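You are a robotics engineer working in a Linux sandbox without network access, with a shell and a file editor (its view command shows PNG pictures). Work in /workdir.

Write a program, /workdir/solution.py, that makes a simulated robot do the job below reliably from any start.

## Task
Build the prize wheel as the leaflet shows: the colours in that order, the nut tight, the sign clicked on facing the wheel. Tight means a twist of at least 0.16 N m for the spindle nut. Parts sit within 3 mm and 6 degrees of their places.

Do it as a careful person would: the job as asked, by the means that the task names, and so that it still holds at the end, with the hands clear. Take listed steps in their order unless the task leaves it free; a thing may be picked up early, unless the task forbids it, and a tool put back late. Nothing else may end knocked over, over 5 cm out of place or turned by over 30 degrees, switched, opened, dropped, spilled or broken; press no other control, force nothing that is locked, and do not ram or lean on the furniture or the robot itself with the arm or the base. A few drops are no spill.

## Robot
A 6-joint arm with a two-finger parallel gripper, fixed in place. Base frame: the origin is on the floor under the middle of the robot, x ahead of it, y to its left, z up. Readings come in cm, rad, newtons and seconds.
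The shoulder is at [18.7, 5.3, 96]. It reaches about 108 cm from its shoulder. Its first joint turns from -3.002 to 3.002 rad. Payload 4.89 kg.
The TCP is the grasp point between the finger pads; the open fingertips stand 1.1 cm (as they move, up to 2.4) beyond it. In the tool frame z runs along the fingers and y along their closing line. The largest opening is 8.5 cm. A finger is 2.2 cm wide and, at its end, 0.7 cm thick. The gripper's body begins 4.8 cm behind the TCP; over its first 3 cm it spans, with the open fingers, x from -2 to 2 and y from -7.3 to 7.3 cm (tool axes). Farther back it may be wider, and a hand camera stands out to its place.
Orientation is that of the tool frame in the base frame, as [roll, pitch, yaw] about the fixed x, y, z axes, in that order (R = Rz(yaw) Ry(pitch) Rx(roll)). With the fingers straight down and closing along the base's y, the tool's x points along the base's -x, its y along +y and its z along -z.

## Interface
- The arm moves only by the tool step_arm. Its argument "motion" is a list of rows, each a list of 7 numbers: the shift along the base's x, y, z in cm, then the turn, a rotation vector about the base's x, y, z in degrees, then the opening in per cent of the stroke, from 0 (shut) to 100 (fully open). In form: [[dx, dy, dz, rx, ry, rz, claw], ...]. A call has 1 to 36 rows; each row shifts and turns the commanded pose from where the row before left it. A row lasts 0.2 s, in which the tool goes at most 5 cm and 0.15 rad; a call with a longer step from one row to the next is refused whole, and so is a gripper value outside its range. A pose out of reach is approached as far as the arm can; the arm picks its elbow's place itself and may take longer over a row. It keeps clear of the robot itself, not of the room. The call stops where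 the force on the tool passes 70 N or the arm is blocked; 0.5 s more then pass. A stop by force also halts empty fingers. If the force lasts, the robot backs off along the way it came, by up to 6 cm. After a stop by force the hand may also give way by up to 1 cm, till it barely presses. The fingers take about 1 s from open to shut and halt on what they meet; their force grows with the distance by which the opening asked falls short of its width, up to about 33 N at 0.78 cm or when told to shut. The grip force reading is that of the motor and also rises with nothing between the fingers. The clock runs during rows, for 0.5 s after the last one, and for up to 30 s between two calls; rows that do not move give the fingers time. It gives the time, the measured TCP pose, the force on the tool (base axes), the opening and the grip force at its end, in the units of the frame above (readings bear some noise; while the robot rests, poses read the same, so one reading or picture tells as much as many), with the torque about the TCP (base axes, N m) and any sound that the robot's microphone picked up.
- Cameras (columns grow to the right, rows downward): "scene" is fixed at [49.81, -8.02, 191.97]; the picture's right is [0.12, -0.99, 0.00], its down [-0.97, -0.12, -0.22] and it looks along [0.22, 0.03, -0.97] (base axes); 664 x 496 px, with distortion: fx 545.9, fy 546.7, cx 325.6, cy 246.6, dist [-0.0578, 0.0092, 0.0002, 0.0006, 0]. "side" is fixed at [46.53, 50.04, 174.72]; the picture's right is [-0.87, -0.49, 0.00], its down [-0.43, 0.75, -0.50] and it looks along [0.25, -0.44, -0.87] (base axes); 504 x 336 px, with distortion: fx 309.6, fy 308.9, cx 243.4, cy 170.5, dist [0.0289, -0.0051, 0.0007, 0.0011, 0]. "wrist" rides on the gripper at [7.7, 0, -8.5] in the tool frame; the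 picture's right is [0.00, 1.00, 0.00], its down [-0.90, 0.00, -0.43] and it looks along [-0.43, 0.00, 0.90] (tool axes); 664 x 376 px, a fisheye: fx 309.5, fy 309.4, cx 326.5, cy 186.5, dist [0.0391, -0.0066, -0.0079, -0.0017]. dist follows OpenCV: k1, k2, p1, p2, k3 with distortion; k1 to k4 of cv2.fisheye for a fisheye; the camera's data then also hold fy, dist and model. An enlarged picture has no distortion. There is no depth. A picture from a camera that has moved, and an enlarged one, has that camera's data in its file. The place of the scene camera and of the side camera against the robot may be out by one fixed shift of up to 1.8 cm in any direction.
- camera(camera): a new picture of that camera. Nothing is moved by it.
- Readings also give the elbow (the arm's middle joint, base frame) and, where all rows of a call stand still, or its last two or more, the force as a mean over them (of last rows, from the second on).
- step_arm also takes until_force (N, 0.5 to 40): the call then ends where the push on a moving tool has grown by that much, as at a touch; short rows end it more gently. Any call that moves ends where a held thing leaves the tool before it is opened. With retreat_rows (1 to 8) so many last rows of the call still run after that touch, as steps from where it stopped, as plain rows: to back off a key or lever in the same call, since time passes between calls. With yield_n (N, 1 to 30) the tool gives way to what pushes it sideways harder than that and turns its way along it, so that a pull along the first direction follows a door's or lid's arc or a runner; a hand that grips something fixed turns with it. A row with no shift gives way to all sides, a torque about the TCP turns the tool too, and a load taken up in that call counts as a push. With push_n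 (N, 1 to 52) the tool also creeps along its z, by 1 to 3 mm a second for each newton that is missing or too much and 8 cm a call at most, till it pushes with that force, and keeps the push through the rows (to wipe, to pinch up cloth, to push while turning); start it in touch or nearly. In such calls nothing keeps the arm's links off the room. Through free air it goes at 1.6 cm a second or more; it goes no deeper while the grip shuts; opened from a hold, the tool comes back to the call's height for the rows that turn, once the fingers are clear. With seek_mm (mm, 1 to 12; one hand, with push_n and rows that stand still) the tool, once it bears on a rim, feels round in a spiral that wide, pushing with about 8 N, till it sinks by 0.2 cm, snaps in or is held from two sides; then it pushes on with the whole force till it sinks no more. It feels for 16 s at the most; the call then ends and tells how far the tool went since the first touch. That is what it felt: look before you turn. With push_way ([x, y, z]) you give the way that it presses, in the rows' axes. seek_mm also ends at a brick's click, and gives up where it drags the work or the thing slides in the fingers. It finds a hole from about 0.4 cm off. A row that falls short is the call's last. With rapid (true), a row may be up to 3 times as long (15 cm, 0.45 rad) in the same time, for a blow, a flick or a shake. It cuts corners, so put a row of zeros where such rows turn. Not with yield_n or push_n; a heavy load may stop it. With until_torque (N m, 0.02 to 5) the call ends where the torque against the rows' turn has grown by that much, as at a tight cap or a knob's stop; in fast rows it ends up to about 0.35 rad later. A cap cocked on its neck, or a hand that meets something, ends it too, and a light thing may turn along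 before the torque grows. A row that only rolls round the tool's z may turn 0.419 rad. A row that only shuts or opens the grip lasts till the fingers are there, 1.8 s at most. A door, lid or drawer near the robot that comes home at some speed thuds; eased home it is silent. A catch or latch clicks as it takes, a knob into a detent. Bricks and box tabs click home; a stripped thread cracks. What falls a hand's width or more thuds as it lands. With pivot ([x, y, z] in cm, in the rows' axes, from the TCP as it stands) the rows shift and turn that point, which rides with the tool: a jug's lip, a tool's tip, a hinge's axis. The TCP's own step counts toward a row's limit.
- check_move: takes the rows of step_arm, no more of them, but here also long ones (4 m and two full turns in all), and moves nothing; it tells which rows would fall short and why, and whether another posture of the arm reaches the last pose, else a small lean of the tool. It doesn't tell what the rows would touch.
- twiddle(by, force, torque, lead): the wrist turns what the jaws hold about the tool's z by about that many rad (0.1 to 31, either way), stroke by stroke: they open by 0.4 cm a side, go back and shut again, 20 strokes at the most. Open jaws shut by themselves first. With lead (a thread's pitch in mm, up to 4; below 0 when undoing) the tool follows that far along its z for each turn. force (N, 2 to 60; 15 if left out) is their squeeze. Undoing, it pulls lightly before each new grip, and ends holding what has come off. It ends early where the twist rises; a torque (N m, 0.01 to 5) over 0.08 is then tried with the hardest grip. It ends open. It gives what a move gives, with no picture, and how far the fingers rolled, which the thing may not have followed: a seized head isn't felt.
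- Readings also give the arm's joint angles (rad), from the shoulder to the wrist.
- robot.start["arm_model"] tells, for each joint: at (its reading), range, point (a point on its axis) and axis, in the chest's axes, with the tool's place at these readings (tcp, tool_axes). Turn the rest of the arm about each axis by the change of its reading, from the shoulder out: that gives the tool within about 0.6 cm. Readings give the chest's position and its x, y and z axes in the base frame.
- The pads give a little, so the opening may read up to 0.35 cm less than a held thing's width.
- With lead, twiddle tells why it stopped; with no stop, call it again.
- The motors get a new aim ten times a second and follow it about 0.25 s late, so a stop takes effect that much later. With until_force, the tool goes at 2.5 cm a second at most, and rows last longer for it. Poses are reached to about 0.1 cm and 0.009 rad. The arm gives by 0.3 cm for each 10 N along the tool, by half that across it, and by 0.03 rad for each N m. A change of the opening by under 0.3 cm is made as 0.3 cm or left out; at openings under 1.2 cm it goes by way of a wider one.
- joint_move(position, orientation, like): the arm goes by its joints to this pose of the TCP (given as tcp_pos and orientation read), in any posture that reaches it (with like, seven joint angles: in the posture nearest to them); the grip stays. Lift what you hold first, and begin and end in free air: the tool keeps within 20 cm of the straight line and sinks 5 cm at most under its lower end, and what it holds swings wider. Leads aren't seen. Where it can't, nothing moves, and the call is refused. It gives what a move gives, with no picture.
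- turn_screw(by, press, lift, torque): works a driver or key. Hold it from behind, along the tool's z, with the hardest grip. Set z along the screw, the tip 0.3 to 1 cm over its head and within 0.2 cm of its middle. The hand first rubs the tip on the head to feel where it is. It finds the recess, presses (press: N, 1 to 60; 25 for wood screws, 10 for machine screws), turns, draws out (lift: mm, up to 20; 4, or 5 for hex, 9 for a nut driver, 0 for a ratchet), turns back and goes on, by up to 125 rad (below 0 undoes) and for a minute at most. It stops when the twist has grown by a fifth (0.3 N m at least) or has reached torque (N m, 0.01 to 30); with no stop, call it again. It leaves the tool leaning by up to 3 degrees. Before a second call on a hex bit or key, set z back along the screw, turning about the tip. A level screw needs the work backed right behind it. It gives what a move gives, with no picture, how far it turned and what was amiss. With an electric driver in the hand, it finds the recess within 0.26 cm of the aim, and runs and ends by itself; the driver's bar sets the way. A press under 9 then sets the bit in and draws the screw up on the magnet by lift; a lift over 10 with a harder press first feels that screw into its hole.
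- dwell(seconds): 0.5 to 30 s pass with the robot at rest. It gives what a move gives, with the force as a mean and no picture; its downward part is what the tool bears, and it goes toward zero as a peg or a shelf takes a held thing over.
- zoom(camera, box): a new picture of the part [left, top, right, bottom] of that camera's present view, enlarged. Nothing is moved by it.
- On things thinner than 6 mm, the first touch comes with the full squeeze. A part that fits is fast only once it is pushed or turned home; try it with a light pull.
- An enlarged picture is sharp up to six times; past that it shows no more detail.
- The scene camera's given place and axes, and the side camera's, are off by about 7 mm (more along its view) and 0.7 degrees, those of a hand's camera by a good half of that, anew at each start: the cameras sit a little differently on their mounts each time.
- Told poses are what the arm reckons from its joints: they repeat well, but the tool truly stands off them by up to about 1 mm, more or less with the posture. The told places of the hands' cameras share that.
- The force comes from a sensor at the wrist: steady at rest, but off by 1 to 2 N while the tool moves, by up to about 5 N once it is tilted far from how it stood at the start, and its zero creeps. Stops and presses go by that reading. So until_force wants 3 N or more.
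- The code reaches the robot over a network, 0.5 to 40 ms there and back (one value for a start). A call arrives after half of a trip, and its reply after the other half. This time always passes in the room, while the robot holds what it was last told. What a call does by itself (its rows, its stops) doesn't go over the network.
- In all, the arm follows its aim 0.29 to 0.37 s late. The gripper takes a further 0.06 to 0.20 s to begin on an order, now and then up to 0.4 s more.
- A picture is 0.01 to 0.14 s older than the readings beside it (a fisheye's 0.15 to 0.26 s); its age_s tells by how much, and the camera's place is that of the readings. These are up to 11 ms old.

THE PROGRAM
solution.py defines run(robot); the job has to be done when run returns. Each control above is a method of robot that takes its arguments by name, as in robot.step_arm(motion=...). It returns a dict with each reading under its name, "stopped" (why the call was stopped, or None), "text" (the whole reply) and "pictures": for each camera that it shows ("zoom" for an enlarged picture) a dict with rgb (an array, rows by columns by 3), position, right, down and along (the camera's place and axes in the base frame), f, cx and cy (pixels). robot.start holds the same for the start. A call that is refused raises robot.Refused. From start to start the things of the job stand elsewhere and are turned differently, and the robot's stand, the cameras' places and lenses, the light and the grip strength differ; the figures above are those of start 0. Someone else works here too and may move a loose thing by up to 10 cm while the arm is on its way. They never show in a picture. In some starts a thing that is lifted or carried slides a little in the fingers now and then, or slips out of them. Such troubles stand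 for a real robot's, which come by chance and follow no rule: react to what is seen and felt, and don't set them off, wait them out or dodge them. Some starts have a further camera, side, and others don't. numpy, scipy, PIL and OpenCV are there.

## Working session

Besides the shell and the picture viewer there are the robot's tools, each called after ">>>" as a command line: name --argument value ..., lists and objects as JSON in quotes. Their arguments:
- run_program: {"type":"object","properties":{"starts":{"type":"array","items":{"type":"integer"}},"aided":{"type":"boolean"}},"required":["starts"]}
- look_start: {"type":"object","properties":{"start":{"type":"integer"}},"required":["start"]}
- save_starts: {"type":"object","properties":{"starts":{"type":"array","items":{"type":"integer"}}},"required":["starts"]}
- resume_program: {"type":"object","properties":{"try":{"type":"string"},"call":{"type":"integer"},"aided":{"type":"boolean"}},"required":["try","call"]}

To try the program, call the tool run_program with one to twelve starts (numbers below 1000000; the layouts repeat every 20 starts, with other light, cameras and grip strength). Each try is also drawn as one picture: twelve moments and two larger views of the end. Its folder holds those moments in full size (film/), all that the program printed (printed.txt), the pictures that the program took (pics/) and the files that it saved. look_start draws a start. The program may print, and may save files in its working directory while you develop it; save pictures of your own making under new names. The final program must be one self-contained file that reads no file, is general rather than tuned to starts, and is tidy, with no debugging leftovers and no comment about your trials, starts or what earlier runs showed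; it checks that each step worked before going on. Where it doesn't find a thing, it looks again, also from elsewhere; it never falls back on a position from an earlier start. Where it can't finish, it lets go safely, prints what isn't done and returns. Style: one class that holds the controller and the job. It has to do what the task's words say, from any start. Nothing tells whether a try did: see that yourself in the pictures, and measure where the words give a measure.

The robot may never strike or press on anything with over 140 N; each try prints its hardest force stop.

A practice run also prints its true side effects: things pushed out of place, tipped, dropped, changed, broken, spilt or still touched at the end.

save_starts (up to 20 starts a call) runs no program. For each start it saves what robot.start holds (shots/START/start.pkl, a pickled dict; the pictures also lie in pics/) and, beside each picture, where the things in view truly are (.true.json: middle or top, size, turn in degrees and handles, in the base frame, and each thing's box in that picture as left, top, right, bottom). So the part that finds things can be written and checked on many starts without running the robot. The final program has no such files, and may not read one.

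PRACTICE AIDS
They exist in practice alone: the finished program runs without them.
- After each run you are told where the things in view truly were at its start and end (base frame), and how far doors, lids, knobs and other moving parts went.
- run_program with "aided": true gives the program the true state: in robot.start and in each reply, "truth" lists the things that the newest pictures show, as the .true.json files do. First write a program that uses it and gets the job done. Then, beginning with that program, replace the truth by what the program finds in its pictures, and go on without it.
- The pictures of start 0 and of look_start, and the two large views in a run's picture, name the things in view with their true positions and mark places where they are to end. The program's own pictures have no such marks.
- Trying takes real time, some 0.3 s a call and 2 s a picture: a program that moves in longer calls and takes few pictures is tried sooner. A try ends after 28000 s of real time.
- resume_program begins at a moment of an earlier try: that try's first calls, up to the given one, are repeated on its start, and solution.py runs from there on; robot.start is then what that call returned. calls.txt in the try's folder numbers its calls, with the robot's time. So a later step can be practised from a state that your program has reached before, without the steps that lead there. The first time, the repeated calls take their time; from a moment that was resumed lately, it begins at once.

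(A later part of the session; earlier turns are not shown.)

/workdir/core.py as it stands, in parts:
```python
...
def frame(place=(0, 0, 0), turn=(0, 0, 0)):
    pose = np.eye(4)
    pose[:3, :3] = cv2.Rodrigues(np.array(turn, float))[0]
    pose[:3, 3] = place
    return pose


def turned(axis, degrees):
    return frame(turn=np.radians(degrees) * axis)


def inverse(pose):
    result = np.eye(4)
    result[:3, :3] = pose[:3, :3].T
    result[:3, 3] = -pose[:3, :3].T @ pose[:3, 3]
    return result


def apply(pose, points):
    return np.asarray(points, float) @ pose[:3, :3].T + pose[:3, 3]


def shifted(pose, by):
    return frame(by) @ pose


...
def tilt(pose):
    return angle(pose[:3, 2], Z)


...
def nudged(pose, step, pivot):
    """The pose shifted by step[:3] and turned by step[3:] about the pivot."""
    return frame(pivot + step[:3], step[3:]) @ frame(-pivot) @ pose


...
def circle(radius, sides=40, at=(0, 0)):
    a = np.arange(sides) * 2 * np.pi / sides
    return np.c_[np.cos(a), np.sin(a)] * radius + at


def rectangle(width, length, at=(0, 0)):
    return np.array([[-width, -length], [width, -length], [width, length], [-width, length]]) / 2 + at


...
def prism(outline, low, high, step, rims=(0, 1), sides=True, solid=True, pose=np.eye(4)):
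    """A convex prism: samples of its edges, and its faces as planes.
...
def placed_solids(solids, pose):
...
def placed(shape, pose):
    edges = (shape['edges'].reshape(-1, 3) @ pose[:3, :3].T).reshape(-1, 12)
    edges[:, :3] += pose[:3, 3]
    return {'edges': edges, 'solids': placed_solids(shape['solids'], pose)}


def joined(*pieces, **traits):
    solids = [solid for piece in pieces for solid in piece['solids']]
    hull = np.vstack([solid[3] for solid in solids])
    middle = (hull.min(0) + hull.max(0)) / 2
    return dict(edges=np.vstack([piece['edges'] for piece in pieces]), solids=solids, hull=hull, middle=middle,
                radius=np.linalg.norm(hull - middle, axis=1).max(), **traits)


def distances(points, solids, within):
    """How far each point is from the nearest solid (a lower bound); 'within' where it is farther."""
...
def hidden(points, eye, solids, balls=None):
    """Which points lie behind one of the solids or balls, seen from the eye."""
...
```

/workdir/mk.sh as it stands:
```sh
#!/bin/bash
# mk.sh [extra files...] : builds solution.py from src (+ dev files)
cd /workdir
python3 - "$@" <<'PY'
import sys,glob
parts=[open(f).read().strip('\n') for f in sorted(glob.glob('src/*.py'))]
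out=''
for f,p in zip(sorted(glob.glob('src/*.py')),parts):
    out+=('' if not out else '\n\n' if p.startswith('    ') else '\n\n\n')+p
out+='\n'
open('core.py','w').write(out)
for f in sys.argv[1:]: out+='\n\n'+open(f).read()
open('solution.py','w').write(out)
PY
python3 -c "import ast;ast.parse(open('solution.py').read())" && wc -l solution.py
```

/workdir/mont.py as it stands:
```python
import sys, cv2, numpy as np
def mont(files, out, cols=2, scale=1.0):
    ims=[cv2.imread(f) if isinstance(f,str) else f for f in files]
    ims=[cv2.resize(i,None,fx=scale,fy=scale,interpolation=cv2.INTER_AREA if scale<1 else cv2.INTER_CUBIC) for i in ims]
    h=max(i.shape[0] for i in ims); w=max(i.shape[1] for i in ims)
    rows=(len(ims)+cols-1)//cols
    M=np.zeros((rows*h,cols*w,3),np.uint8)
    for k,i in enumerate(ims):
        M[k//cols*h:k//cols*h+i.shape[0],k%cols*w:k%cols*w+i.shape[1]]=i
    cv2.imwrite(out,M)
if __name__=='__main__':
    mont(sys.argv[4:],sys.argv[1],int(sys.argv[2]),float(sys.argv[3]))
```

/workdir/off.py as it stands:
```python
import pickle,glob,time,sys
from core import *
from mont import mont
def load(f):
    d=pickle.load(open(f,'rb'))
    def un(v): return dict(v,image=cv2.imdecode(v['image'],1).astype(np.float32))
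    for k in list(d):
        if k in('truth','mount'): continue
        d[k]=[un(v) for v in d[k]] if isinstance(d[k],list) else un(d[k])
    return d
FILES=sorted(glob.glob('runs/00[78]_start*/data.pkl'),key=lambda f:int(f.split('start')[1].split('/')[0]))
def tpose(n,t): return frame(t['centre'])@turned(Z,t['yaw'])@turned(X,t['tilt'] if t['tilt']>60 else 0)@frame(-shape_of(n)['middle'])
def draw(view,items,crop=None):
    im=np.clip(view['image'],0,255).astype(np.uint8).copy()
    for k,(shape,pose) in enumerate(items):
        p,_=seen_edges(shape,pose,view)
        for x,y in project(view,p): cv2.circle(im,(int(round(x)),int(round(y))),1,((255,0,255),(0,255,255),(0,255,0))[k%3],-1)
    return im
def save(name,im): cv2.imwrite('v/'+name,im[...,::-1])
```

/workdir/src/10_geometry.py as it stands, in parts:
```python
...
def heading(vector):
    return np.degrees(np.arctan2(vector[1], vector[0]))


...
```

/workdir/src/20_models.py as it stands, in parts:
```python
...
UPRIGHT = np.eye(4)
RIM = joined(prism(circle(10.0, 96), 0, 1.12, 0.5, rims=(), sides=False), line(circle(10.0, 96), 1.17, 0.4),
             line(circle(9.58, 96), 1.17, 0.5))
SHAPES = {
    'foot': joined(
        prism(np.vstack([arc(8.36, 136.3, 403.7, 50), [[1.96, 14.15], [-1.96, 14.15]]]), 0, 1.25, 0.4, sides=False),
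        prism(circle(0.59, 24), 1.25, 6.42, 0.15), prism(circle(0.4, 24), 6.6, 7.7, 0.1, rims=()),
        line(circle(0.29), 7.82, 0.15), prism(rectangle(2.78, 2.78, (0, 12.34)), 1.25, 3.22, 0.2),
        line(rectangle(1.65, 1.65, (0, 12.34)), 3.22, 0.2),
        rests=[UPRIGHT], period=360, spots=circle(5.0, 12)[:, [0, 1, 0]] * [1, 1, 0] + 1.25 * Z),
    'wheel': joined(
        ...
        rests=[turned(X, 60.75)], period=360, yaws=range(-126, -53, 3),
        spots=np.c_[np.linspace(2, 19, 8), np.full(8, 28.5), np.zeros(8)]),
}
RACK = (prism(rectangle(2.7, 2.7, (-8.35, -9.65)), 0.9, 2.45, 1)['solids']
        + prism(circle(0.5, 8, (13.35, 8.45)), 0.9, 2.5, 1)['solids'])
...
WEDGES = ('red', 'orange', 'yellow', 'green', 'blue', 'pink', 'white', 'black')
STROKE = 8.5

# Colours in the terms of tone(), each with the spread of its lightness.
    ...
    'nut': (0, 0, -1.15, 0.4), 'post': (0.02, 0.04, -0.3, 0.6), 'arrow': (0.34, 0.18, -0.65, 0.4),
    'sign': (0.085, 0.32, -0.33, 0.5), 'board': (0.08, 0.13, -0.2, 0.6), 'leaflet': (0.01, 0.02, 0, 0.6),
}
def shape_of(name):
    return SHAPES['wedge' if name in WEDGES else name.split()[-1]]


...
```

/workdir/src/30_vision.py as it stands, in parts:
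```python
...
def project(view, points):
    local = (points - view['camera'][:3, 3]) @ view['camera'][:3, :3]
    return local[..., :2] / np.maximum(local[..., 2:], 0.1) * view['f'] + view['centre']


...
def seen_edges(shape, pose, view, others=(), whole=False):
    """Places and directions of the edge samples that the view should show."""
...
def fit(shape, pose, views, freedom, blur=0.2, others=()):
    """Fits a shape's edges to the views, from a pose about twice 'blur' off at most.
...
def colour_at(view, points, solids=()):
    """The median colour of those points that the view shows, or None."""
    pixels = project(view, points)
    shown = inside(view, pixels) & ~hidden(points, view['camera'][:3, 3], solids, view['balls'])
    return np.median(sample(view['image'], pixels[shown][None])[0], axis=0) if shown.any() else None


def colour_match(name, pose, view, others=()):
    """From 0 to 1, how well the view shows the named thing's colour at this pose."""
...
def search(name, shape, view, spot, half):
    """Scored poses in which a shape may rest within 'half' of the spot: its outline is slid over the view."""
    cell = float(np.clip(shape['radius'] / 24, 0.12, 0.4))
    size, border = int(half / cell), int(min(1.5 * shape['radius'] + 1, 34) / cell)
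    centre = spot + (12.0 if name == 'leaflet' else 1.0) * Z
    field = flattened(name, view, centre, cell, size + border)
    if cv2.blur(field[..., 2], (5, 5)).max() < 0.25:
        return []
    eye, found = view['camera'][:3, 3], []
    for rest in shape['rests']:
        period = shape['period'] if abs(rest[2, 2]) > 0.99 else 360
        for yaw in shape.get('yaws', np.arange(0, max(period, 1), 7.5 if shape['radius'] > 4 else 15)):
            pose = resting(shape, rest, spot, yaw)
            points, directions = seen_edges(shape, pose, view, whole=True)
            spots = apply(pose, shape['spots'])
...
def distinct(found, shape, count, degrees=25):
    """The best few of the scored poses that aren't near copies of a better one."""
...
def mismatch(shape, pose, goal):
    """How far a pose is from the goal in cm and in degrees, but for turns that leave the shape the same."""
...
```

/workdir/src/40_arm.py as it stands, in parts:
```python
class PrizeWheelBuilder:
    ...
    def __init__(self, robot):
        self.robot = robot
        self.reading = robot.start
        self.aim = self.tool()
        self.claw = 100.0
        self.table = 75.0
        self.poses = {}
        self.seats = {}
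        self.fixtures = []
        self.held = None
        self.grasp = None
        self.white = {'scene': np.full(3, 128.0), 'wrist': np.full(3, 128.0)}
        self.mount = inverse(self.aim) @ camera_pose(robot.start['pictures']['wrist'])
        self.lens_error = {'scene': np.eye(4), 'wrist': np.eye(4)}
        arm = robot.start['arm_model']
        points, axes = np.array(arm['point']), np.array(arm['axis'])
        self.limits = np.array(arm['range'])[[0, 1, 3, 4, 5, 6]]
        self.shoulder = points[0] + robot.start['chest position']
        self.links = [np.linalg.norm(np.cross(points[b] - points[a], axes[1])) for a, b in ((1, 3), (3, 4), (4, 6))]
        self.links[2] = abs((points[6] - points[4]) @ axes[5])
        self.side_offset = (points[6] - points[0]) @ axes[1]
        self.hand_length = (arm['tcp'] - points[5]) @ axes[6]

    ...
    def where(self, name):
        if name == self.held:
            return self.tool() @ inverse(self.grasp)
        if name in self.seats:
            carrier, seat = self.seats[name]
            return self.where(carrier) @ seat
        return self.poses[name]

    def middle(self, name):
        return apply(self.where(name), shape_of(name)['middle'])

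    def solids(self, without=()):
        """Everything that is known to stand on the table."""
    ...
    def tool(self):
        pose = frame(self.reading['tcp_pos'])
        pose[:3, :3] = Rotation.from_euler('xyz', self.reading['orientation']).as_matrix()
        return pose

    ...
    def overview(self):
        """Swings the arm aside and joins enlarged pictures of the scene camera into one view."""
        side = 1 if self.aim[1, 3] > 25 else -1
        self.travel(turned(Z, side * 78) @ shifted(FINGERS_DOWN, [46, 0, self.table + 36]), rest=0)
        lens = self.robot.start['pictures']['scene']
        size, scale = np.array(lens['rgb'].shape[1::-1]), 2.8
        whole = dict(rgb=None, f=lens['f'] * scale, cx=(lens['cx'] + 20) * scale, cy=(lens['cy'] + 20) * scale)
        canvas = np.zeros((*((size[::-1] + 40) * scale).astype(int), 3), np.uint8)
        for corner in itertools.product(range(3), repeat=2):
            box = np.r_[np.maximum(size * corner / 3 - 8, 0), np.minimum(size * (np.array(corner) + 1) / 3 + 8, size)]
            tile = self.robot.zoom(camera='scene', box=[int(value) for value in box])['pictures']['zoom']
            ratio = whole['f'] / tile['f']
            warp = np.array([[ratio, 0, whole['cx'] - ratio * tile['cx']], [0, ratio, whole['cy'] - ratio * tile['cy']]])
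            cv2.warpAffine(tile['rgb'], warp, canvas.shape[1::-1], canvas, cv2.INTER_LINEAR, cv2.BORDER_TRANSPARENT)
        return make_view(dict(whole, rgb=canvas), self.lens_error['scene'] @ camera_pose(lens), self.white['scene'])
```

```bash
cd /workdir && python3 - <<'EOF'
s=open('src/20_models.py').read()
s=s.replace("spots=np.c_[np.linspace(2, 19, 8), np.full(8, 28.5), np.zeros(8)]),","spots=np.array([[x, y, 0] for x in (-19.2, -9.2, 0.9, 10.9) for y in (1.5, 10.3, 19.0)])),")
s=s.replace("'board': (0.08, 0.13, -0.2, 0.6), 'leaflet': (0.01, 0.02, 0, 0.6),","'board': (0.07, 0.125, -0.26, 0.4), 'leaflet': (0.01, 0.02, -0.12, 0.5),")
open('src/20_models.py','w').write(s)
s=open('src/40_arm.py').read()
s=s.replace("cx=(lens['cx'] + 20) * scale, cy=(lens['cy'] + 20) * scale)","cx=lens['cx'] * scale, cy=lens['cy'] * scale)").replace("(size[::-1] + 40) * scale","size[::-1] * scale")
s=s.replace("self.white = {'scene': np.full(3, 128.0), 'wrist': np.full(3, 128.0)}","self.white = {'scene': None, 'wrist': None}")
open('src/40_arm.py','w').write(s)
s=open('off.py').read()
s=s.replace("    return d\n","    v=d['scene']; v['image']=v['image'][56:-56,56:-56].copy(); v['centre']=v['centre']-56\n    return d\n")
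open('off.py','w').write(s)
EOF
cat > src/50_find.py <<'EOF'
    # ------------------------------------------------------------ finding things

    def riders(self, name):
        """The parts that have been put on this one, directly or not."""
        direct = [part for part, (carrier, _) in self.seats.items() if carrier == name]
        return direct + [part for rider in direct for part in self.riders(rider)]

    def model(self, name):
        """A part's shape together with what rides on it; of the wheel, which may spin, the rim alone."""
        own, pieces = shape_of(name), []
        for rider in self.riders(name):
            piece = placed(shape_of(rider), inverse(self.where(name)) @ self.where(rider))
            if rider == 'wheel':
                piece['edges'] = placed(RIM, inverse(self.where(name)) @ self.where(rider))['edges']
            elif rider in WEDGES and name != 'wheel':
                piece['edges'] = piece['edges'][:0]
            pieces.append(piece)
        return dict(own, **{key: joined(own, *pieces)[key] for key in ('edges', 'solids')})

    def occluders(self, name):
        load = placed_solids(shape_of(self.held)['solids'], self.where(self.held)) if self.held else []
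        return self.solids([name] + self.riders(name)) + (load if name != self.held else [])

    def put(self, name, pose):
        """Records where a thing is."""
        if name == self.held:
            self.grasp = inverse(pose) @ self.tool()
        elif name in self.seats:
            carrier = self.seats[name][0]
            self.seats[name] = carrier, inverse(self.where(carrier)) @ pose
        else:
            self.poses[name] = pose

    def candidates(self, name, view, spots, half, count=6):
        """Scored poses, best first, at which the view may show the thing near one of the spots."""
        shape, others, eye = self.model(name), self.occluders(name), view['camera'][:3, 3]
        large = [solid for solid in others if solid[2] > 8]
        found = [entry for x, y in spots for entry in search(name, shape, view, np.array([x, y, self.table + 0.3]), half)]
        tops = np.array([apply(pose, shape['middle']) + 1.5 * Z for _, pose in found]).reshape(-1, 3)
        found = list(itertools.compress(found, ~hidden(tops, eye, large)))
        near = 'tool' in view
        lean = 1 if shape['radius'] > 8 else 12 if near else 6
        result = []
        for _, pose in distinct(found, shape, count):
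            pose, support, _ = fit(shape, pose, [view], (1.5, 1 if near else 0.5, lean, 10),
                                   0.5 if shape['radius'] > 8 else 0.25, others)
            result.append((support[0] * colour_match(name, pose, view, others), pose))
        return distinct(result, shape, count)

    def settle(self, name, pose, views):
        """The best fit of a part near a pose, tried from several tilts, and its score."""
        shape, others = self.model(name), self.occluders(name)
        leans = [(0, 0)] + ([] if shape['radius'] > 8 else list(circle(0.25, 6)))
        starts = [nudged(pose, np.r_[0, 0, 0, lean, 0], apply(pose, shape['middle'])) for lean in leans]
        fits = [fit(shape, start, views, (1, 1, 15, 15), 0.25, others) for start in starts]
        pose = max(fits, key=lambda result: result[1].sum())[0]
        pose, support, _ = fit(shape, pose, views, (1, 1, 15, 15), 0.06, others)
        return support.min() * colour_match(name, pose, views[-1], others), pose

    def recognise(self, name, view, spot, half):
        """Looks for a loose thing in a wrist picture; records its pose and tells whether it is there."""
        starts = [pose for _, pose in self.candidates(name, view, [spot[:2]], half, 4)[:2]]
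        starts += [self.where(name)] if name in self.poses else []
        score, pose = max((self.settle(name, start, [view]) for start in starts), key=lambda entry: entry[0],
                          default=(0, None))
        if score > shape_of(name).get('sure', 0.6):
            self.put(name, pose)
            return True
        return False
EOF
./mk.sh collect.py; cat >> off.py <<'EOF'
class Fake(PrizeWheelBuilder):
    def __init__(s):
        s.table=75.; s.poses={}; s.seats={}; s.fixtures=[]; s.held=None
EOF
cat > t6.py <<'EOF'
from off import *
np.set_printoptions(precision=2,suppress=True,linewidth=200)
TILES=list(itertools.product((45,69,93),range(-60,61,24)))
for f in FILES[int(sys.argv[1])::2]:
    d=load(f); tr=d['truth']; E=pickle.load(open(f.replace('data','E'),'rb')); b=Fake()
    sv=d['scene']; W=tpose('wheel',tr['wheel']); F=tpose('foot',tr['foot']); sv['white']=None
    both=joined(placed(SHAPES['wheel'],W),placed(SHAPES['foot'],F))
    s,p=b.candidates('wheel',sv,TILES,12)[0]
    G,su,_=fit(both,frame(np.r_[(p-W)[:2,3],0]),[sv],(2,2,.7,.7),.5)
    sv['camera']=inverse(G)@sv['camera']
    sv['white']=colour_at(sv,apply(W,SHAPES['wheel']['spots']))
    ww=np.median([colour_at(dict(v,camera=v['camera']@E),apply(W,SHAPES['wheel']['spots'])) for v in d['cal']],0)
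    b.poses.update(wheel=W,foot=F)
    b.poses['leaflet']=b.candidates('leaflet',sv,itertools.product(range(73,110,12),range(-36,37,12)),6.5)[0][1]
    c=b.candidates('board',sv,TILES,12)
    b.poses['left board'],b.poses['right board']=sorted([p for s,p in c[:2]],key=lambda p:-p[1,3])
    b.fixtures=placed_solids(RACK,b.poses['left board'])
    print(f[5:17],'boards',[round(s,2) for s,p in c[:3]]); t0=time.time(); out=[]
    for n in tr:
        if n in('wheel','foot'): continue
        c=b.candidates(n,sv,TILES,12); sh=shape_of(n)
        dist=[np.linalg.norm(apply(p,sh['middle'])-tr[n]['centre']) for s,p in c]
        wrong=max([s for (s,p),e in zip(c,dist) if e>3],default=0)
        out.append('%s %.2f/%.2f%s'%(n,c[0][0],wrong,'' if dist[0]<1 else ' BAD%.1f'%dist[0]))
        b.poses[n]=c[0][1]
    print('  %.0fs'%(time.time()-t0),', '.join(out)); t0=time.time(); out=[]
    for n in tr:
        if n not in d: continue
        v=dict(d[n][0],camera=d[n][0]['camera']@E,white=ww)
        ok=b.recognise(n,v,b.middle(n),2.5); P=b.poses[n]
        sc,Q=b.settle(n,P,[v,dict(d[n][1],camera=d[n][1]['camera']@E,white=ww)])
        e=np.linalg.norm(b.middle(n)-tr[n]['centre']); m=mismatch(shape_of(n),P,Q)
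        if not ok or e>.2 or abs(tilt(P)-tr[n]['tilt'])>2.5 or m[0]>.1 or m[1]>2.5 or sc<.65: out.append('%s %s e%.2f t%.0f/%.0f/%d m%.2f,%.0f s%.2f'%(n,ok,e,tilt(P),tilt(Q),tr[n]['tilt'],*m,sc))
    print('  %.0fs'%(time.time()-t0),', '.join(out))
EOF
export OMP_NUM_THREADS=1 OPENBLAS_NUM_THREADS=1; (python3 t6.py 0 > /tmp/a.txt 2>&1 &  python3 t6.py 1 > /tmp/b.txt 2>&1; wait); cat /tmp/a.txt /tmp/b.txt
```

```text
879 solution.py
007_start0/d boards [np.float64(0.95), np.float64(0.85), np.float64(0.56)]
  48s collar 0.92/0.59, red 0.43/0.42 BAD1.4, white 0.86/0.58 BAD1.8, blue 0.55/0.42 BAD2.2, yellow 0.54/0.53 BAD2.8, green 0.87/0.44 BAD1.3, pink 0.44/0.44 BAD19.8, black 0.86/0.44, orange 0.44/0.44 BAD8.0, cover 0.85/0.66, post 0.67/0.67 BAD41.2, arrow 0.90/0.00, nut 0.96/0.96 BAD29.2, sign 0.90/0.61
  8s foot False e0.00 t0/0/0 m0.13,0 s0.60, red False e1.40 t4/12/0 m0.78,12 s0.40, white True e0.10 t9/10/10 m0.21,1 s0.82, blue False e2.24 t4/26/0 m0.76,25 s0.24, yellow False e2.77 t0/23/0 m1.01,23 s0.44, pink False e19.84 t2/2/0 m0.00,0 s0.00, black True e0.68 t11/1/0 m0.46,10 s0.88, orange False e8.01 t2/2/0 m0.64,4 s0.58, cover True e0.20 t4/0/0 m0.11,3 s0.91, post False e41.22 t91/91/0 m0.00,0 s0.00, arrow True e0.07 t2/2/0 m0.16,3 s0.84, nut False e29.22 t4/4/0 m0.00,0 s0.00
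008_start4/d boards [np.float64(0.91), np.float64(0.86), np.float64(0.56)]
  49s collar 0.91/0.72 BAD1.3, red 0.70/0.70 BAD14.5, white 0.92/0.28 BAD1.7, blue 0.90/0.55, yellow 0.85/0.76 BAD1.8, green 0.92/0.76, pink 0.61/0.37, black 0.76/0.52 BAD2.0, orange 0.93/0.93 BAD14.1, cover 0.84/0.75 BAD1.5, post 0.49/0.49 BAD66.6, arrow 0.00/0.00, nut 0.88/0.65, sign 0.75/0.72
  8s foot False e0.00 t0/0/0 m0.14,0 s0.55, collar True e0.09 t4/0/0 m0.05,4 s0.95, red False e14.45 t5/5/0 m0.00,0 s0.00, white True e0.10 t11/11/11 m0.19,1 s0.76, blue True e0.31 t1/1/0 m0.46,1 s0.89, yellow True e2.22 t9/8/0 m0.71,6 s0.15, green True e0.13 t1/0/0 m0.28,1 s0.77, pink False e0.73 t3/1/0 m0.45,4 s0.69, black True e0.35 t5/1/0 m0.16,4 s0.60, orange False e14.15 t1/1/0 m0.00,0 s0.00, post False e66.61 t3/3/0 m0.00,0 s0.00, arrow True e0.09 t3/3/0 m0.06,6 s0.86, nut True e0.03 t4/1/0 m0.08,5 s0.93, sign True e0.06 t128/128/127 m0.10,0 s0.83
008_start12/ boards [np.float64(0.94), np.float64(0.84), np.float64(0.58)]
  49s collar 0.92/0.68 BAD1.0, red 0.47/0.47 BAD12.5, white 0.94/0.46, blue 0.95/0.43, yellow 0.63/0.43 BAD1.5, green 0.81/0.43 BAD1.1, pink 0.43/0.42, black 0.70/0.70 BAD23.9, orange 0.89/0.48 BAD1.0, cover 0.77/0.66, post 0.73/0.73 BAD30.1, arrow 0.92/0.25, nut 0.86/0.86 BAD32.5, sign 0.84/0.64
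  8s foot False e0.00 t0/0/0 m0.11,0 s0.66, red False e12.54 t2/2/0 m0.00,0 s0.00, white True e0.12 t3/0/0 m0.12,3 s0.86, blue True e0.07 t1/1/0 m0.24,2 s0.79, yellow False e1.46 t5/24/0 m0.35,25 s0.42, green True e0.08 t1/1/0 m0.36,1 s0.75, pink True e0.47 t0/8/0 m0.58,9 s0.58, black False e23.89 t2/2/0 m0.00,0 s0.00, orange True e0.10 t4/0/0 m0.19,4 s0.68, cover True e0.15 t8/0/0 m0.12,8 s0.80, post False e30.15 t8/8/0 m0.00,0 s0.00, arrow True e0.08 t5/1/0 m0.06,5 s0.89, nut False e32.53 t3/3/0 m0.00,0 s0.00, sign True e0.19 t5/1/0 m0.27,5 s0.86
008_start16/ boards [np.float64(0.95), np.float64(0.88), np.float64(0.57)]
  46s collar 0.91/0.30, red 0.85/0.85 BAD14.1, white 0.60/0.24, blue 0.61/0.61 BAD22.8, yellow 0.93/0.62, green 0.71/0.66, pink 0.73/0.56 BAD2.0, black 0.66/0.66 BAD19.6, orange 0.75/0.56 BAD2.5, cover 0.86/0.69, post 0.57/0.57 BAD60.2, arrow 0.86/0.00 BAD1.1, nut 0.90/0.51, sign 0.74/0.04 BAD1.3
  8s foot False e0.00 t0/0/0 m0.11,0 s0.63, collar True e0.08 t3/0/0 m0.08,3 s0.94, red False e14.05 t3/3/0 m0.00,0 s0.00, white False e0.70 t5/3/0 m0.40,7 s0.65, blue False e22.83 t3/3/0 m0.00,0 s0.00, green True e0.30 t2/1/0 m0.09,1 s0.80, pink True e0.10 t1/2/0 m0.34,2 s0.79, black False e19.63 t4/4/0 m0.00,0 s0.00, orange True e0.08 t1/1/0 m0.12,0 s0.82, post False e60.16 t3/3/0 m0.00,0 s0.00, arrow True e0.45 t4/21/20 m0.41,23 s0.87, sign True e2.09 t70/70/103 m0.03,1 s0.64
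008_start18/ boards [np.float64(0.96), np.float64(0.83), np.float64(0.74)]
  49s collar 0.93/0.69 BAD1.2, red 0.62/0.62 BAD12.5, white 0.86/0.18, blue 0.82/0.00 BAD1.1, yellow 0.85/0.65, green 0.59/0.10 BAD1.9, pink 0.97/0.97 BAD11.1, black 0.88/0.50, orange 0.88/0.50 BAD1.6, cover 0.93/0.66, post 0.91/0.91 BAD55.0, arrow 0.90/0.23, nut 0.90/0.61, sign 0.82/0.26
  9s foot False e0.00 t0/0/0 m0.07,0 s0.61, collar True e0.04 t3/0/0 m0.06,3 s0.93, red False e12.50 t5/5/0 m0.00,0 s0.00, white True e0.15 t20/18/19 m0.33,2 s0.72, blue True e0.08 t9/8/8 m0.20,1 s0.78, yellow True e0.04 t1/0/0 m0.15,1 s0.82, green True e1.30 t5/1/0 m1.12,5 s0.81, pink True e11.20 t22/30/0 m0.27,8 s0.00, black True e0.07 t1/2/0 m0.25,1 s0.62, orange True e0.07 t1/2/0 m0.21,2 s0.70, post False e55.04 t90/90/0 m0.00,0 s0.00, arrow True e0.08 t4/3/0 m0.06,6 s0.84, nut True e0.05 t4/1/0 m0.05,4 s0.95
008_start1/d boards [np.float64(0.93), np.float64(0.71), np.float64(0.7)]
  52s collar 0.79/0.45, red 0.37/0.22 BAD2.5, white 0.87/0.76 BAD1.4, blue 0.81/0.06, yellow 0.85/0.48, green 0.94/0.07, pink 0.52/0.52 BAD3.2, black 0.89/0.09 BAD1.9, orange 0.84/0.18, cover 0.85/0.75, post 0.71/0.71 BAD13.1, arrow 0.04/0.04 BAD58.2, nut 0.99/0.99 BAD45.8, sign 0.79/0.15
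  9s foot False e0.00 t0/0/0 m0.09,0 s0.59, collar True e0.08 t5/0/0 m0.08,5 s0.75, red True e0.19 t4/3/0 m0.28,4 s0.59, white True e0.05 t0/0/0 m0.14,1 s0.73, blue True e0.77 t4/2/0 m0.58,3 s0.87, green True e0.16 t1/0/0 m0.32,1 s0.53, pink True e3.44 t15/4/0 m0.65,15 s0.54, black True e0.10 t1/0/0 m0.30,1 s0.80, orange True e0.11 t1/0/0 m0.18,1 s0.68, post False e13.10 t7/19/0 m1.08,23 s0.17, arrow False e58.24 t9/9/0 m0.00,0 s0.00, nut False e45.85 t2/2/0 m0.00,0 s0.00
008_start9/d boards [np.float64(0.95), np.float64(0.89), np.float64(0.69)]
  50s collar 0.93/0.69, red 0.49/0.49 BAD12.7, white 0.65/0.23 BAD2.2, blue 0.49/0.49 BAD21.5, yellow 0.59/0.49 BAD2.0, green 0.87/0.44, pink 0.93/0.44, black 0.87/0.43, orange 0.85/0.44, cover 0.47/0.47 BAD49.4, post 0.72/0.72 BAD23.9, arrow 0.86/0.54 BAD1.1, nut 0.87/0.54, sign 0.86/0.48
  9s foot True e0.06 t0/1/0 m0.15,1 s0.50, collar True e0.05 t2/1/0 m0.10,3 s0.93, red False e12.71 t3/3/0 m0.00,0 s0.00, white False e2.18 t13/27/0 m0.90,21 s0.16, blue False e21.46 t3/3/0 m0.00,0 s0.00, yellow False e2.03 t3/3/0 m0.57,6 s0.46, green True e0.29 t2/2/0 m0.06,1 s0.59, black True e0.05 t1/1/0 m0.23,1 s0.80, orange True e0.08 t0/1/0 m0.09,1 s0.60, cover False e49.35 t86/86/12 m0.00,0 s0.00, post False e23.94 t93/93/0 m0.00,0 s0.00, arrow True e0.21 t15/13/12 m0.27,1 s0.85
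008_start13/ boards [np.float64(0.99), np.float64(0.86), np.float64(0.56)]
  48s collar 0.95/0.65, red 0.61/0.59 BAD1.6, white 0.59/0.26, blue 0.79/0.52 BAD1.8, yellow 0.91/0.57, green 0.89/0.51, pink 0.85/0.52, black 0.82/0.52 BAD1.4, orange 0.91/0.52, cover 0.86/0.69, post 0.78/0.78 BAD23.6, arrow 0.99/0.00, nut 0.75/0.75 BAD40.6, sign 0.90/0.10
  9s foot False e0.00 t0/0/0 m0.13,0 s0.59, collar True e0.08 t3/0/0 m0.18,3 s0.92, red True e1.53 t6/12/0 m0.80,16 s0.21, white True e0.84 t13/1/0 m1.11,12 s0.68, blue False e1.80 t8/11/0 m0.75,9 s0.00, yellow True e0.08 t0/0/0 m0.16,0 s0.78, green True e0.08 t1/1/0 m0.26,1 s0.71, pink True e0.54 t2/0/0 m0.26,1 s0.90, black False e1.39 t2/19/0 m0.48,19 s0.22, orange True e0.12 t13/13/13 m0.22,1 s0.74, cover True e0.11 t5/0/0 m0.15,5 s0.84, post False e23.58 t91/91/0 m0.00,0 s0.00, arrow True e0.38 t7/2/0 m0.42,7 s0.36, nut False e40.55 t8/8/90 m0.00,0 s0.00
008_start17/ boards [np.float64(0.96), np.float64(0.82), np.float64(0.8)]
  48s collar 0.79/0.58, red 0.75/0.75 BAD10.9, white 0.81/0.39, blue 0.89/0.06, yellow 0.87/0.64, green 0.91/0.91 BAD13.7, pink 0.75/0.64 BAD1.4, black 0.89/0.57, orange 0.78/0.64, cover 0.77/0.62, post 0.69/0.69 BAD52.1, arrow 0.93/0.29, nut 0.91/0.88, sign 0.87/0.56 BAD1.3
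  9s foot False e0.00 t0/0/0 m0.17,1 s0.58, collar True e0.06 t4/0/0 m0.10,4 s0.59, red False e10.90 t4/23/0 m0.56,20 s0.11, white True e0.08 t2/0/0 m0.20,2 s0.63, blue True e0.19 t17/18/18 m0.11,1 s0.80, yellow True e0.21 t11/11/11 m0.08,0 s0.82, green True e14.72 t10/18/0 m1.71,7 s0.59, pink False e1.37 t4/30/0 m1.40,27 s0.22, black True e0.03 t1/0/0 m0.31,1 s0.74, orange True e0.57 t5/1/0 m0.36,5 s0.80, post False e52.06 t7/7/0 m0.00,0 s0.00, arrow True e0.04 t3/3/0 m0.12,6 s0.86, nut True e0.09 t5/1/0 m0.07,4 s0.96, sign True e0.11 t103/103/103 m0.11,0 s0.86
```

```bash
cd /workdir && python3 - <<'EOF'
s=open('src/50_find.py').read()
a=s.index("    def occluders"); b=s.index("    def put")
s=s[:a]+'''    def occluders(self, name):
        load = placed_solids(shape_of(self.held)['solids'], self.where(self.held)) if self.held else []
        return self.solids([name, *self.riders(name), *BOARDS]) + (load if name != self.held else [])

    def floor_under(self, points):
        """The height of the board or the table under each point."""
        boards = [solid for name in BOARDS if name in self.poses
                  for solid in placed_solids(SHAPES['board']['solids'], self.poses[name])]
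        low = np.c_[points[:, :2], np.full(len(points), self.table + 0.45)]
        return self.table + 0.9 * (distances(low, boards, 1) < 0)

'''+s[b:]
a=s.index("    def candidates"); b=s.index("    def settle")
s=s[:a]+'''    def candidates(self, name, view, spots, half, count=6):
        """Scored poses, best first, at which the view may show the thing near one of the spots."""
        shape, others, eye = self.model(name), self.occluders(name), view['camera'][:3, 3]
        found = [entry for x, y in spots for entry in search(name, shape, view, np.array([x, y, self.table]), half)]
        middles = np.array([apply(pose, shape['middle']) for _, pose in found]).reshape(-1, 3)
        rises = (self.floor_under(middles) - self.table) * (name not in BOARDS)
        found = [(score, shifted(pose, (middle - eye) * rise / (middle[2] - eye[2])))
                 for (score, pose), middle, rise in zip(found, middles, rises)]
        if shape['radius'] < 8:
            tops = np.array([apply(pose, shape['middle']) + 0.3 * Z for _, pose in found]).reshape(-1, 3)
            found = list(itertools.compress(found, ~hidden(tops, eye, others) & (distances(tops, others, 1) > 0.5)))
        near = 'tool' in view
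        freedom = (1.5, 1, 1, 10) if shape['radius'] > 8 else (1.5, 1, 12, 10) if near else (1.5, 0.3, 8, 10)
        result = []
        for _, pose in distinct(found, shape, count):
            pose, support, _ = fit(shape, pose, [view], freedom, 0.5 if shape['radius'] > 8 else 0.25, others)
            shown = len(seen_edges(shape, pose, view, others)[0]) / len(seen_edges(shape, pose, view, whole=True)[0])
            result.append((support[0] * min(1.0, 0.3 + shown) * colour_match(name, pose, view, others), pose))
        return distinct(result, shape, count)

'''+s[b:]
open('src/50_find.py','w').write(s)
s=open('src/20_models.py').read()
s=s.replace("STROKE = 8.5\n","BOARDS = ('wheel board', 'wedge board')\nSTROKE = 8.5\n",1)
s=s.replace("rests=[UPRIGHT], period=360, spots=circle(5.0, 12)[:, [0, 1, 0]] * [1, 1, 0] + 1.25 * Z),","rests=[UPRIGHT], period=360, sure=0.42, spots=np.c_[circle(5.0, 12), np.full(12, 1.25)]),")
open('src/20_models.py','w').write(s)
s=open('src/30_vision.py').read()
s=s.replace("cv2.blur(field[..., 2], (5, 5)).max() < 0.25","cv2.blur(field[..., 2], (7, 7))[border // 2:-border // 2, border // 2:-border // 2].max() < 0.35")
open('src/30_vision.py','w').write(s)
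s=open('t6.py').read()
s=s.replace("'left board'","'wheel board'").replace("'right board'","'wedge board'").replace("b.candidates('board'","b.candidates('wheel board'").replace("round(s,2)","round(float(s),2)")
s=s.replace("c=b.candidates(n,sv,TILES,12); sh","c=b.candidates(n,sv,TILES,12) if n!='post' else b.candidates(n,sv,[apply(b.poses['wheel board'],[-8.35,-9.65,0])[:2]],3); sh")
s=s.replace("e>.2 or abs(tilt(P)-tr[n]['tilt'])>2.5 or m[0]>.1 or m[1]>2.5 or sc<.65","e>.4 or abs(tilt(Q)-tr[n]['tilt'])>2.5 or m[1]>8 or sc<.6")
open('t6.py','w').write(s)
EOF
./mk.sh collect.py; export OMP_NUM_THREADS=1 OPENBLAS_NUM_THREADS=1; (python3 t6.py 0 > /tmp/a.txt 2>&1 &  python3 t6.py 1 > /tmp/b.txt 2>&1; wait); cat /tmp/a.txt /tmp/b.txt
```

```text
891 solution.py
007_start0/d boards [0.95, 0.85, 0.57]
  34s collar 0.92/0.59, red 0.91/0.34, white 0.86/0.28 BAD1.3, blue 0.87/0.01, yellow 0.93/0.47, green 0.87/0.08, pink 0.79/0.44, black 0.83/0.11, orange 0.90/0.62 BAD1.2, cover 0.85/0.70, post 0.49/0.49 BAD5.8, arrow 0.90/0.00, nut 0.91/0.62, sign 0.90/0.04
  11s foot True e0.79 t1/0/0 m0.92,1 s0.60, post False e5.84 t87/105/0 m0.92,27 s0.46
008_start4/d boards [0.91, 0.91, 0.56]
  40s collar 0.89/0.72, red 0.84/0.34, white 0.82/0.48 BAD1.5, blue 0.90/0.05, yellow 0.86/0.10 BAD1.7, green 0.89/0.07, pink 0.88/0.33 BAD1.7, black 0.84/0.49, orange 0.93/0.44 BAD1.1, cover 0.83/0.79 BAD1.1, post 0.81/0.42 BAD1.3, arrow 0.87/0.49, nut 0.87/0.49, sign 0.59/0.39
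  12s foot True e0.81 t1/0/0 m0.92,1 s0.55, post True e1.20 t2/0/0 m1.11,1 s0.74
008_start12/ boards [0.84, 0.77, 0.58]
  36s collar 0.92/0.82, red 0.84/0.34 BAD1.5, white 0.92/0.45, blue 0.90/0.05 BAD1.0, yellow 0.83/0.44 BAD2.0, green 0.80/0.00, pink 0.88/0.37 BAD1.8, black 0.82/0.53, orange 0.89/0.25, cover 0.77/0.66, post 0.51/0.51 BAD4.6, arrow 0.88/0.57, nut 0.86/0.77, sign 0.46/0.40 BAD1.7
  11s foot True e0.65 t2/0/0 m0.75,2 s0.64, black True e0.13 t2/1/0 m0.30,1 s0.50, post False e4.60 t96/115/0 m0.29,19 s0.44, sign False e1.68 t9/33/0 m0.95,24 s0.28
008_start16/ boards [0.96, 0.88, 0.57]
  35s collar 0.91/0.30, red 0.92/0.32, white 0.82/0.33 BAD1.9, blue 0.85/0.04 BAD1.1, yellow 0.93/0.48, green 0.63/0.07 BAD1.2, pink 0.72/0.36, black 0.88/0.09, orange 0.91/0.59, cover 0.81/0.63, post 0.45/0.45 BAD5.5, arrow 0.86/0.13, nut 0.90/0.32, sign 0.68/0.18
  10s foot True e0.82 t2/0/0 m0.91,2 s0.63, post False e5.51 t104/87/0 m1.52,18 s0.34, arrow True e0.47 t4/21/20 m0.42,23 s0.87, sign True e2.09 t70/70/103 m0.03,1 s0.63
008_start18/ boards [0.96, 0.83, 0.69]
  35s collar 0.91/0.68, red 0.85/0.25 BAD1.0, white 0.66/0.41 BAD2.1, blue 0.80/0.05 BAD1.1, yellow 0.85/0.51, green 0.90/0.10, pink 0.79/0.28, black 0.91/0.03 BAD1.2, orange 0.87/0.21 BAD1.1, cover 0.93/0.66, post 0.49/0.49 BAD4.7, arrow 0.90/0.13, nut 0.89/0.61, sign 0.82/0.03
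  10s foot True e0.72 t2/0/0 m0.77,2 s0.61, black True e0.11 t4/1/0 m0.31,5 s0.53, post False e4.73 t1/18/0 m5.07,19 s0.18, arrow True e0.12 t3/3/0 m0.06,4 s0.84
008_start1/d boards [0.93, 0.88, 0.71]
  36s collar 0.81/0.45, red 0.89/0.12, white 0.86/0.42 BAD1.1, blue 0.90/0.06, yellow 0.84/0.45, green 0.93/0.01, pink 0.79/0.52, black 0.87/0.09 BAD1.4, orange 0.84/0.63, cover 0.86/0.74, post 0.48/0.48 BAD5.3, arrow 0.77/0.00 BAD1.5, nut 0.89/0.47, sign 0.74/0.24
  11s foot True e0.83 t1/0/0 m0.88,1 s0.59, green True e0.16 t1/0/0 m0.32,1 s0.53, post False e5.27 t110/118/0 m1.50,12 s0.41, arrow True e0.21 t3/4/0 m0.17,6 s0.80
008_start9/d boards [0.95, 0.9, 0.69]
  37s collar 0.92/0.63, red 0.90/0.07, white 0.91/0.50, blue 0.90/0.01, yellow 0.87/0.48 BAD1.1, green 0.81/0.00, pink 0.93/0.01, black 0.87/0.44, orange 0.85/0.10, cover 0.51/0.51 BAD45.2, post 0.47/0.47 BAD5.7, arrow 0.86/0.54, nut 0.87/0.50, sign 0.86/0.39
Traceback (most recent call last):
  File "/workdir/t6.py", line 30, in <module>
    ok=b.recognise(n,v,b.middle(n),2.5); P=b.poses[n]
  File "/workdir/core.py", line 859, in recognise
    starts = [pose for _, pose in self.candidates(name, view, [spot[:2]], half, 4)[:2]]
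                                  ~~~~~~~~~~~~~~~^^^^^^^^^^^^^^^^^^^^^^^^^^^^^^^^^
  File "/workdir/core.py", line 832, in candidates
    rises = (self.floor_under(middles) - self.table) * (name not in BOARDS)
             ~~~~~~~~~~~~~~~~^^^^^^^^^
  File "/workdir/core.py", line 815, in floor_under
    return self.table + 0.9 * (distances(low, boards, 1) < 0)
                               ~~~~~~~~~^^^^^^^^^^^^^^^^
  File "/workdir/core.py", line 158, in distances
    for k in np.flatnonzero(rough.min(0) < within):
                            ~~~~~~~~~^^^
ValueError: zero-size array to reduction operation minimum which has no identity
```

```bash
cd /workdir && sed -i 's/    if solids:\n        middles/XX/' src/10_geometry.py && python3 - <<'EOF'
s=open('src/10_geometry.py').read()
s=s.replace("for k in np.flatnonzero(rough.min(0) < within):","for k in np.flatnonzero((rough < within).any(0)):")
open('src/10_geometry.py','w').write(s)
EOF
./mk.sh collect.py; cat >> off.py <<'EOF'
TILES=list(itertools.product((45,69,93),range(-60,61,24)))
def prep(f):
    d=load(f); tr=d['truth']; E=pickle.load(open(f.replace('data','E'),'rb')); b=Fake()
    sv=d['scene']; W=tpose('wheel',tr['wheel']); F=tpose('foot',tr['foot']); sv['white']=None
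    c=f.replace('data','prep')
    import os
    if not os.path.exists(c):
        both=joined(placed(SHAPES['wheel'],W),placed(SHAPES['foot'],F))
        s,p=b.candidates('wheel',sv,TILES,12)[0]
        G,su,_=fit(both,frame(np.r_[(p-W)[:2,3],0]),[sv],(2,2,.7,.7),.5)
        sv['camera']=inverse(G)@sv['camera']
        sv['white']=colour_at(sv,apply(W,SHAPES['wheel']['spots']))
        b.poses.update(wheel=W,foot=F)
        b.poses['leaflet']=b.candidates('leaflet',sv,itertools.product(range(73,110,12),range(-36,37,12)),6.5)[0][1]
        cc=b.candidates('wheel board',sv,TILES,12)
        b.poses['wheel board'],b.poses['wedge board']=sorted([p for s,p in cc[:2]],key=lambda p:-p[1,3])
        pickle.dump((sv['camera'],sv['white'],b.poses),open(c,'wb'))
    sv['camera'],sv['white'],b.poses=pickle.load(open(c,'rb'))
    b.fixtures=placed_solids(RACK,b.poses['wheel board'])
    ww=np.median([colour_at(dict(v,camera=v['camera']@E),apply(W,SHAPES['wheel']['spots'])) for v in d['cal']],0)
    for k in d:
        if k in('truth','mount','scene'): continue
        for v in (d[k] if isinstance(d[k],list) else [d[k]]): v.update(camera=v['camera']@E,white=ww)
    return d,tr,b,sv
def crop(view,items,at,half,size=300):
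    x,y=project(view,np.array(at,float)); k=size/2/half
    M=np.array([[k,0,size/2-k*x],[0,k,size/2-k*y]])
    v=dict(view,image=cv2.warpAffine(view['image'],M,(size,size),flags=cv2.INTER_CUBIC),f=view['f']*k,centre=view['centre']*k+M[:,2])
    return draw(v,items)
def grid(ims,cols):
    ims=ims+[ims[0]*0]*(-len(ims)%cols); return np.vstack([np.hstack(ims[i:i+cols]) for i in range(0,len(ims),cols)])
EOF
cat > t7.py <<'EOF'
from off import *
np.set_printoptions(precision=2,suppress=True,linewidth=200)
ims=[]
for f in FILES:
    d,tr,b,sv=prep(f)
    P=tpose('post',tr['post']); B=b.poses['wheel board']
    Fq=fit(SHAPES['foot'],tpose('foot',tr['foot']),d['foot'],(1,1,1,10),.3)
    print(f[5:17],apply(inverse(B),P[:3,3]),B[2,3],heading(B[:3,0]),apply(inverse(B),tr['wheel']['centre']),'foot',Fq[0][:3,3]-tpose('foot',tr['foot'])[:3,3],Fq[1])
    if f in FILES[:3]: ims+=[crop(sv,[],tr['post']['centre'],70),crop(sv,[(SHAPES['post'],P)],tr['post']['centre'],70)]
    if 'start12' in f or 'start16' in f: ims+=[crop(sv,[(SHAPES['sign'],tpose('sign',tr['sign']))],tr['sign']['centre'],80),crop(d['sign'][0],[],tr['sign']['centre'],260)]
    if 'start9' in f: ims+=[crop(sv,[],tr['cover']['centre'],70),crop(d['cover'][0],[],tr['cover']['centre'],260)]
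save('a.png',grid(ims,4))
EOF
python3 t7.py
```

```text
891 solution.py
007_start0/d [-8.02 -9.11 -1.23] 77.14035143926115 -0.0633044751387624 [ 3.28 -0.81  0.23] foot [-0.09 -0.02 -0.09] [0.6  0.73]
008_start1/d [-8.   -9.29 -1.13] 77.0135924449394 3.9833169276542764 [ 3.33 -0.98  0.34] foot [-0.07 -0.06 -0.03] [0.59 0.7 ]
008_start4/d [-8.14 -8.15 -1.  ] 77.05994524382345 0.35664403926963795 [3.2  0.12 0.36] foot [-0.1  -0.05 -0.08] [0.55 0.69]
008_start9/d [-9.13 -8.92 -1.22] 77.03543710501869 0.9358263091108239 [ 2.2  -0.63  0.36] foot [-0.2  -0.03  0.04] [0.5  0.66]
008_start12/ [-8.35 -9.59 -0.8 ] 77.00496998840818 -0.23869185309572155 [ 2.92 -1.11  0.4 ] foot [ 0.02  0.01 -0.11] [0.64 0.72]
008_start13/ [-8.93 -8.63 -1.05] 77.22388410392657 -0.32559107642791485 [ 2.34 -0.24  0.16] foot [ 0.03 -0.04 -0.1 ] [0.6  0.71]
008_start16/ [-7.9  -8.89 -1.09] 77.0094792711918 -0.07409523757769566 [ 3.4  -0.59  0.37] foot [-0.09 -0.   -0.06] [0.63 0.66]
008_start17/ [-8.   -9.11 -0.79] 76.7555723175357 -0.10420330968946456 [ 3.3  -0.8   0.61] foot [-0.02  0.03 -0.16] [0.58 0.68]
008_start18/ [-8.71 -9.61 -1.32] 77.0386993442301 -0.03767212961339923 [ 2.56 -1.32  0.38] foot [-0.01 -0.06 -0.05] [0.61 0.71]
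```

View /workdir/v/a.png

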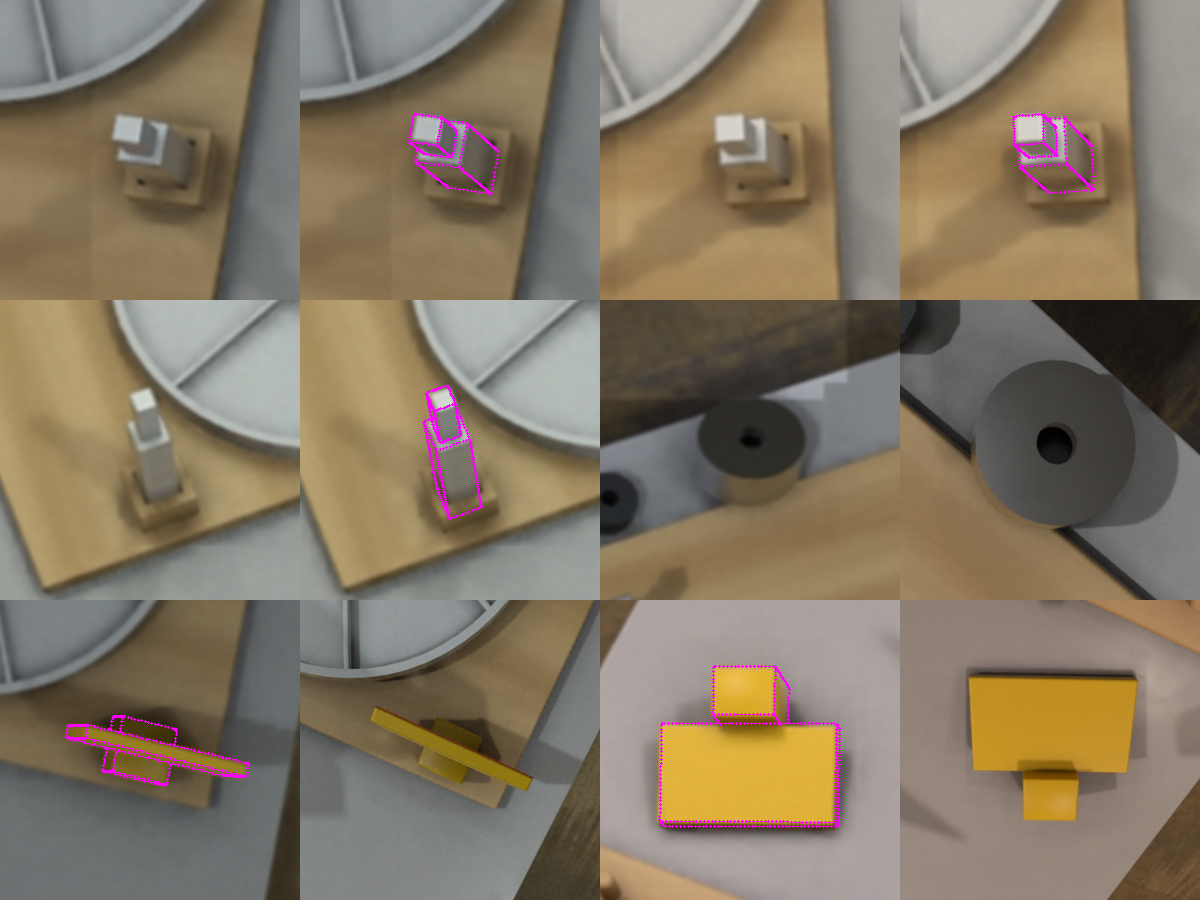

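```bash
cd /workdir && cat > t7.py <<'EOF'
from off import *
np.set_printoptions(precision=2,suppress=True,linewidth=200)
R=[]
for f in FILES:
    d,tr,b,sv=prep(f)
    for nm in BOARDS:
        B=b.poses[nm]; m=apply(B,[0,0,.9]); eye=sv['camera'][:3,3]
        B=shifted(turned(Z,heading(B[:3,0])),m+(m-eye)*(75.9-m[2])/(m[2]-eye[2])-.9*Z)
        best=max(((fit(joined(prism(rectangle(w,l),0,.9,.5,rims=(1,),sides=False)),B,[sv],(2,.001,.01,5),.1),w,l) for w in np.arange(29.4,30.3,.1) for l in np.arange(23.6,24.3,.1)),key=lambda e:e[0][1][0])
        B=best[0][0]
        print(f[5:17],nm,'%.1f %.1f %.2f'%(best[1],best[2],best[0][1][0]),heading(B[:3,0]).round(1),*([apply(inverse(B),tr[k]['centre']) for k in('post','wheel','sign')] if nm==BOARDS[0] else []))
EOF
python3 t7.py
```

```text
007_start0/d wheel board 29.8 23.9 0.95 0.0 [-8.48 -9.75  5.2 ] [ 2.83 -1.45  2.4 ] [23.84  9.03  1.  ]
007_start0/d wedge board 29.8 23.7 0.85 0.1
008_start1/d wheel board 29.8 23.8 0.88 4.1 [-8.5  -9.76  5.2 ] [ 2.83 -1.46  2.4 ] [16.32 11.81  1.2 ]
008_start1/d wedge board 29.8 23.7 0.92 0.2
008_start4/d wheel board 29.7 23.9 0.91 0.1 [-8.49 -9.72  5.2 ] [ 2.82 -1.44  2.4 ] [10.54 12.65  1.3 ]
008_start4/d wedge board 29.7 23.9 0.90 3.4
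008_start9/d wheel board 29.8 23.8 0.94 0.8 [-8.57 -9.76  5.2 ] [ 2.75 -1.43  2.4 ] [18.12  9.84  1.2 ]
008_start9/d wedge board 30.1 23.9 0.88 3.3
008_start12/ wheel board 30.1 23.9 0.94 -0.1 [-8.37 -9.9   5.2 ] [ 2.91 -1.47  2.4 ] [13.29  8.35  3.9 ]
008_start12/ wedge board 29.7 23.7 0.83 -1.5
008_start13/ wheel board 29.7 23.9 0.98 -0.1 [-8.54 -9.77  5.2 ] [ 2.75 -1.45  2.4 ] [19.43  7.08  1.  ]
008_start13/ wedge board 29.7 23.6 0.83 -0.1
008_start16/ wheel board 29.8 23.9 0.96 0.0 [-8.47 -9.74  5.2 ] [ 2.83 -1.45  2.4 ] [20.93  6.05  1.  ]
008_start16/ wedge board 29.8 23.7 0.85 0.1
008_start17/ wheel board 29.7 23.8 0.94 0.0 [-8.49 -9.75  5.2 ] [ 2.82 -1.46  2.4 ] [19.32 10.23  1.  ]
008_start17/ wedge board 30.2 23.9 0.83 0.1
008_start18/ wheel board 29.8 23.9 0.97 -0.1 [-8.51 -9.8   5.2 ] [ 2.77 -1.48  2.4 ] [22.85 10.35  1.  ]
008_start18/ wedge board 29.6 23.6 0.83 -0.1
```

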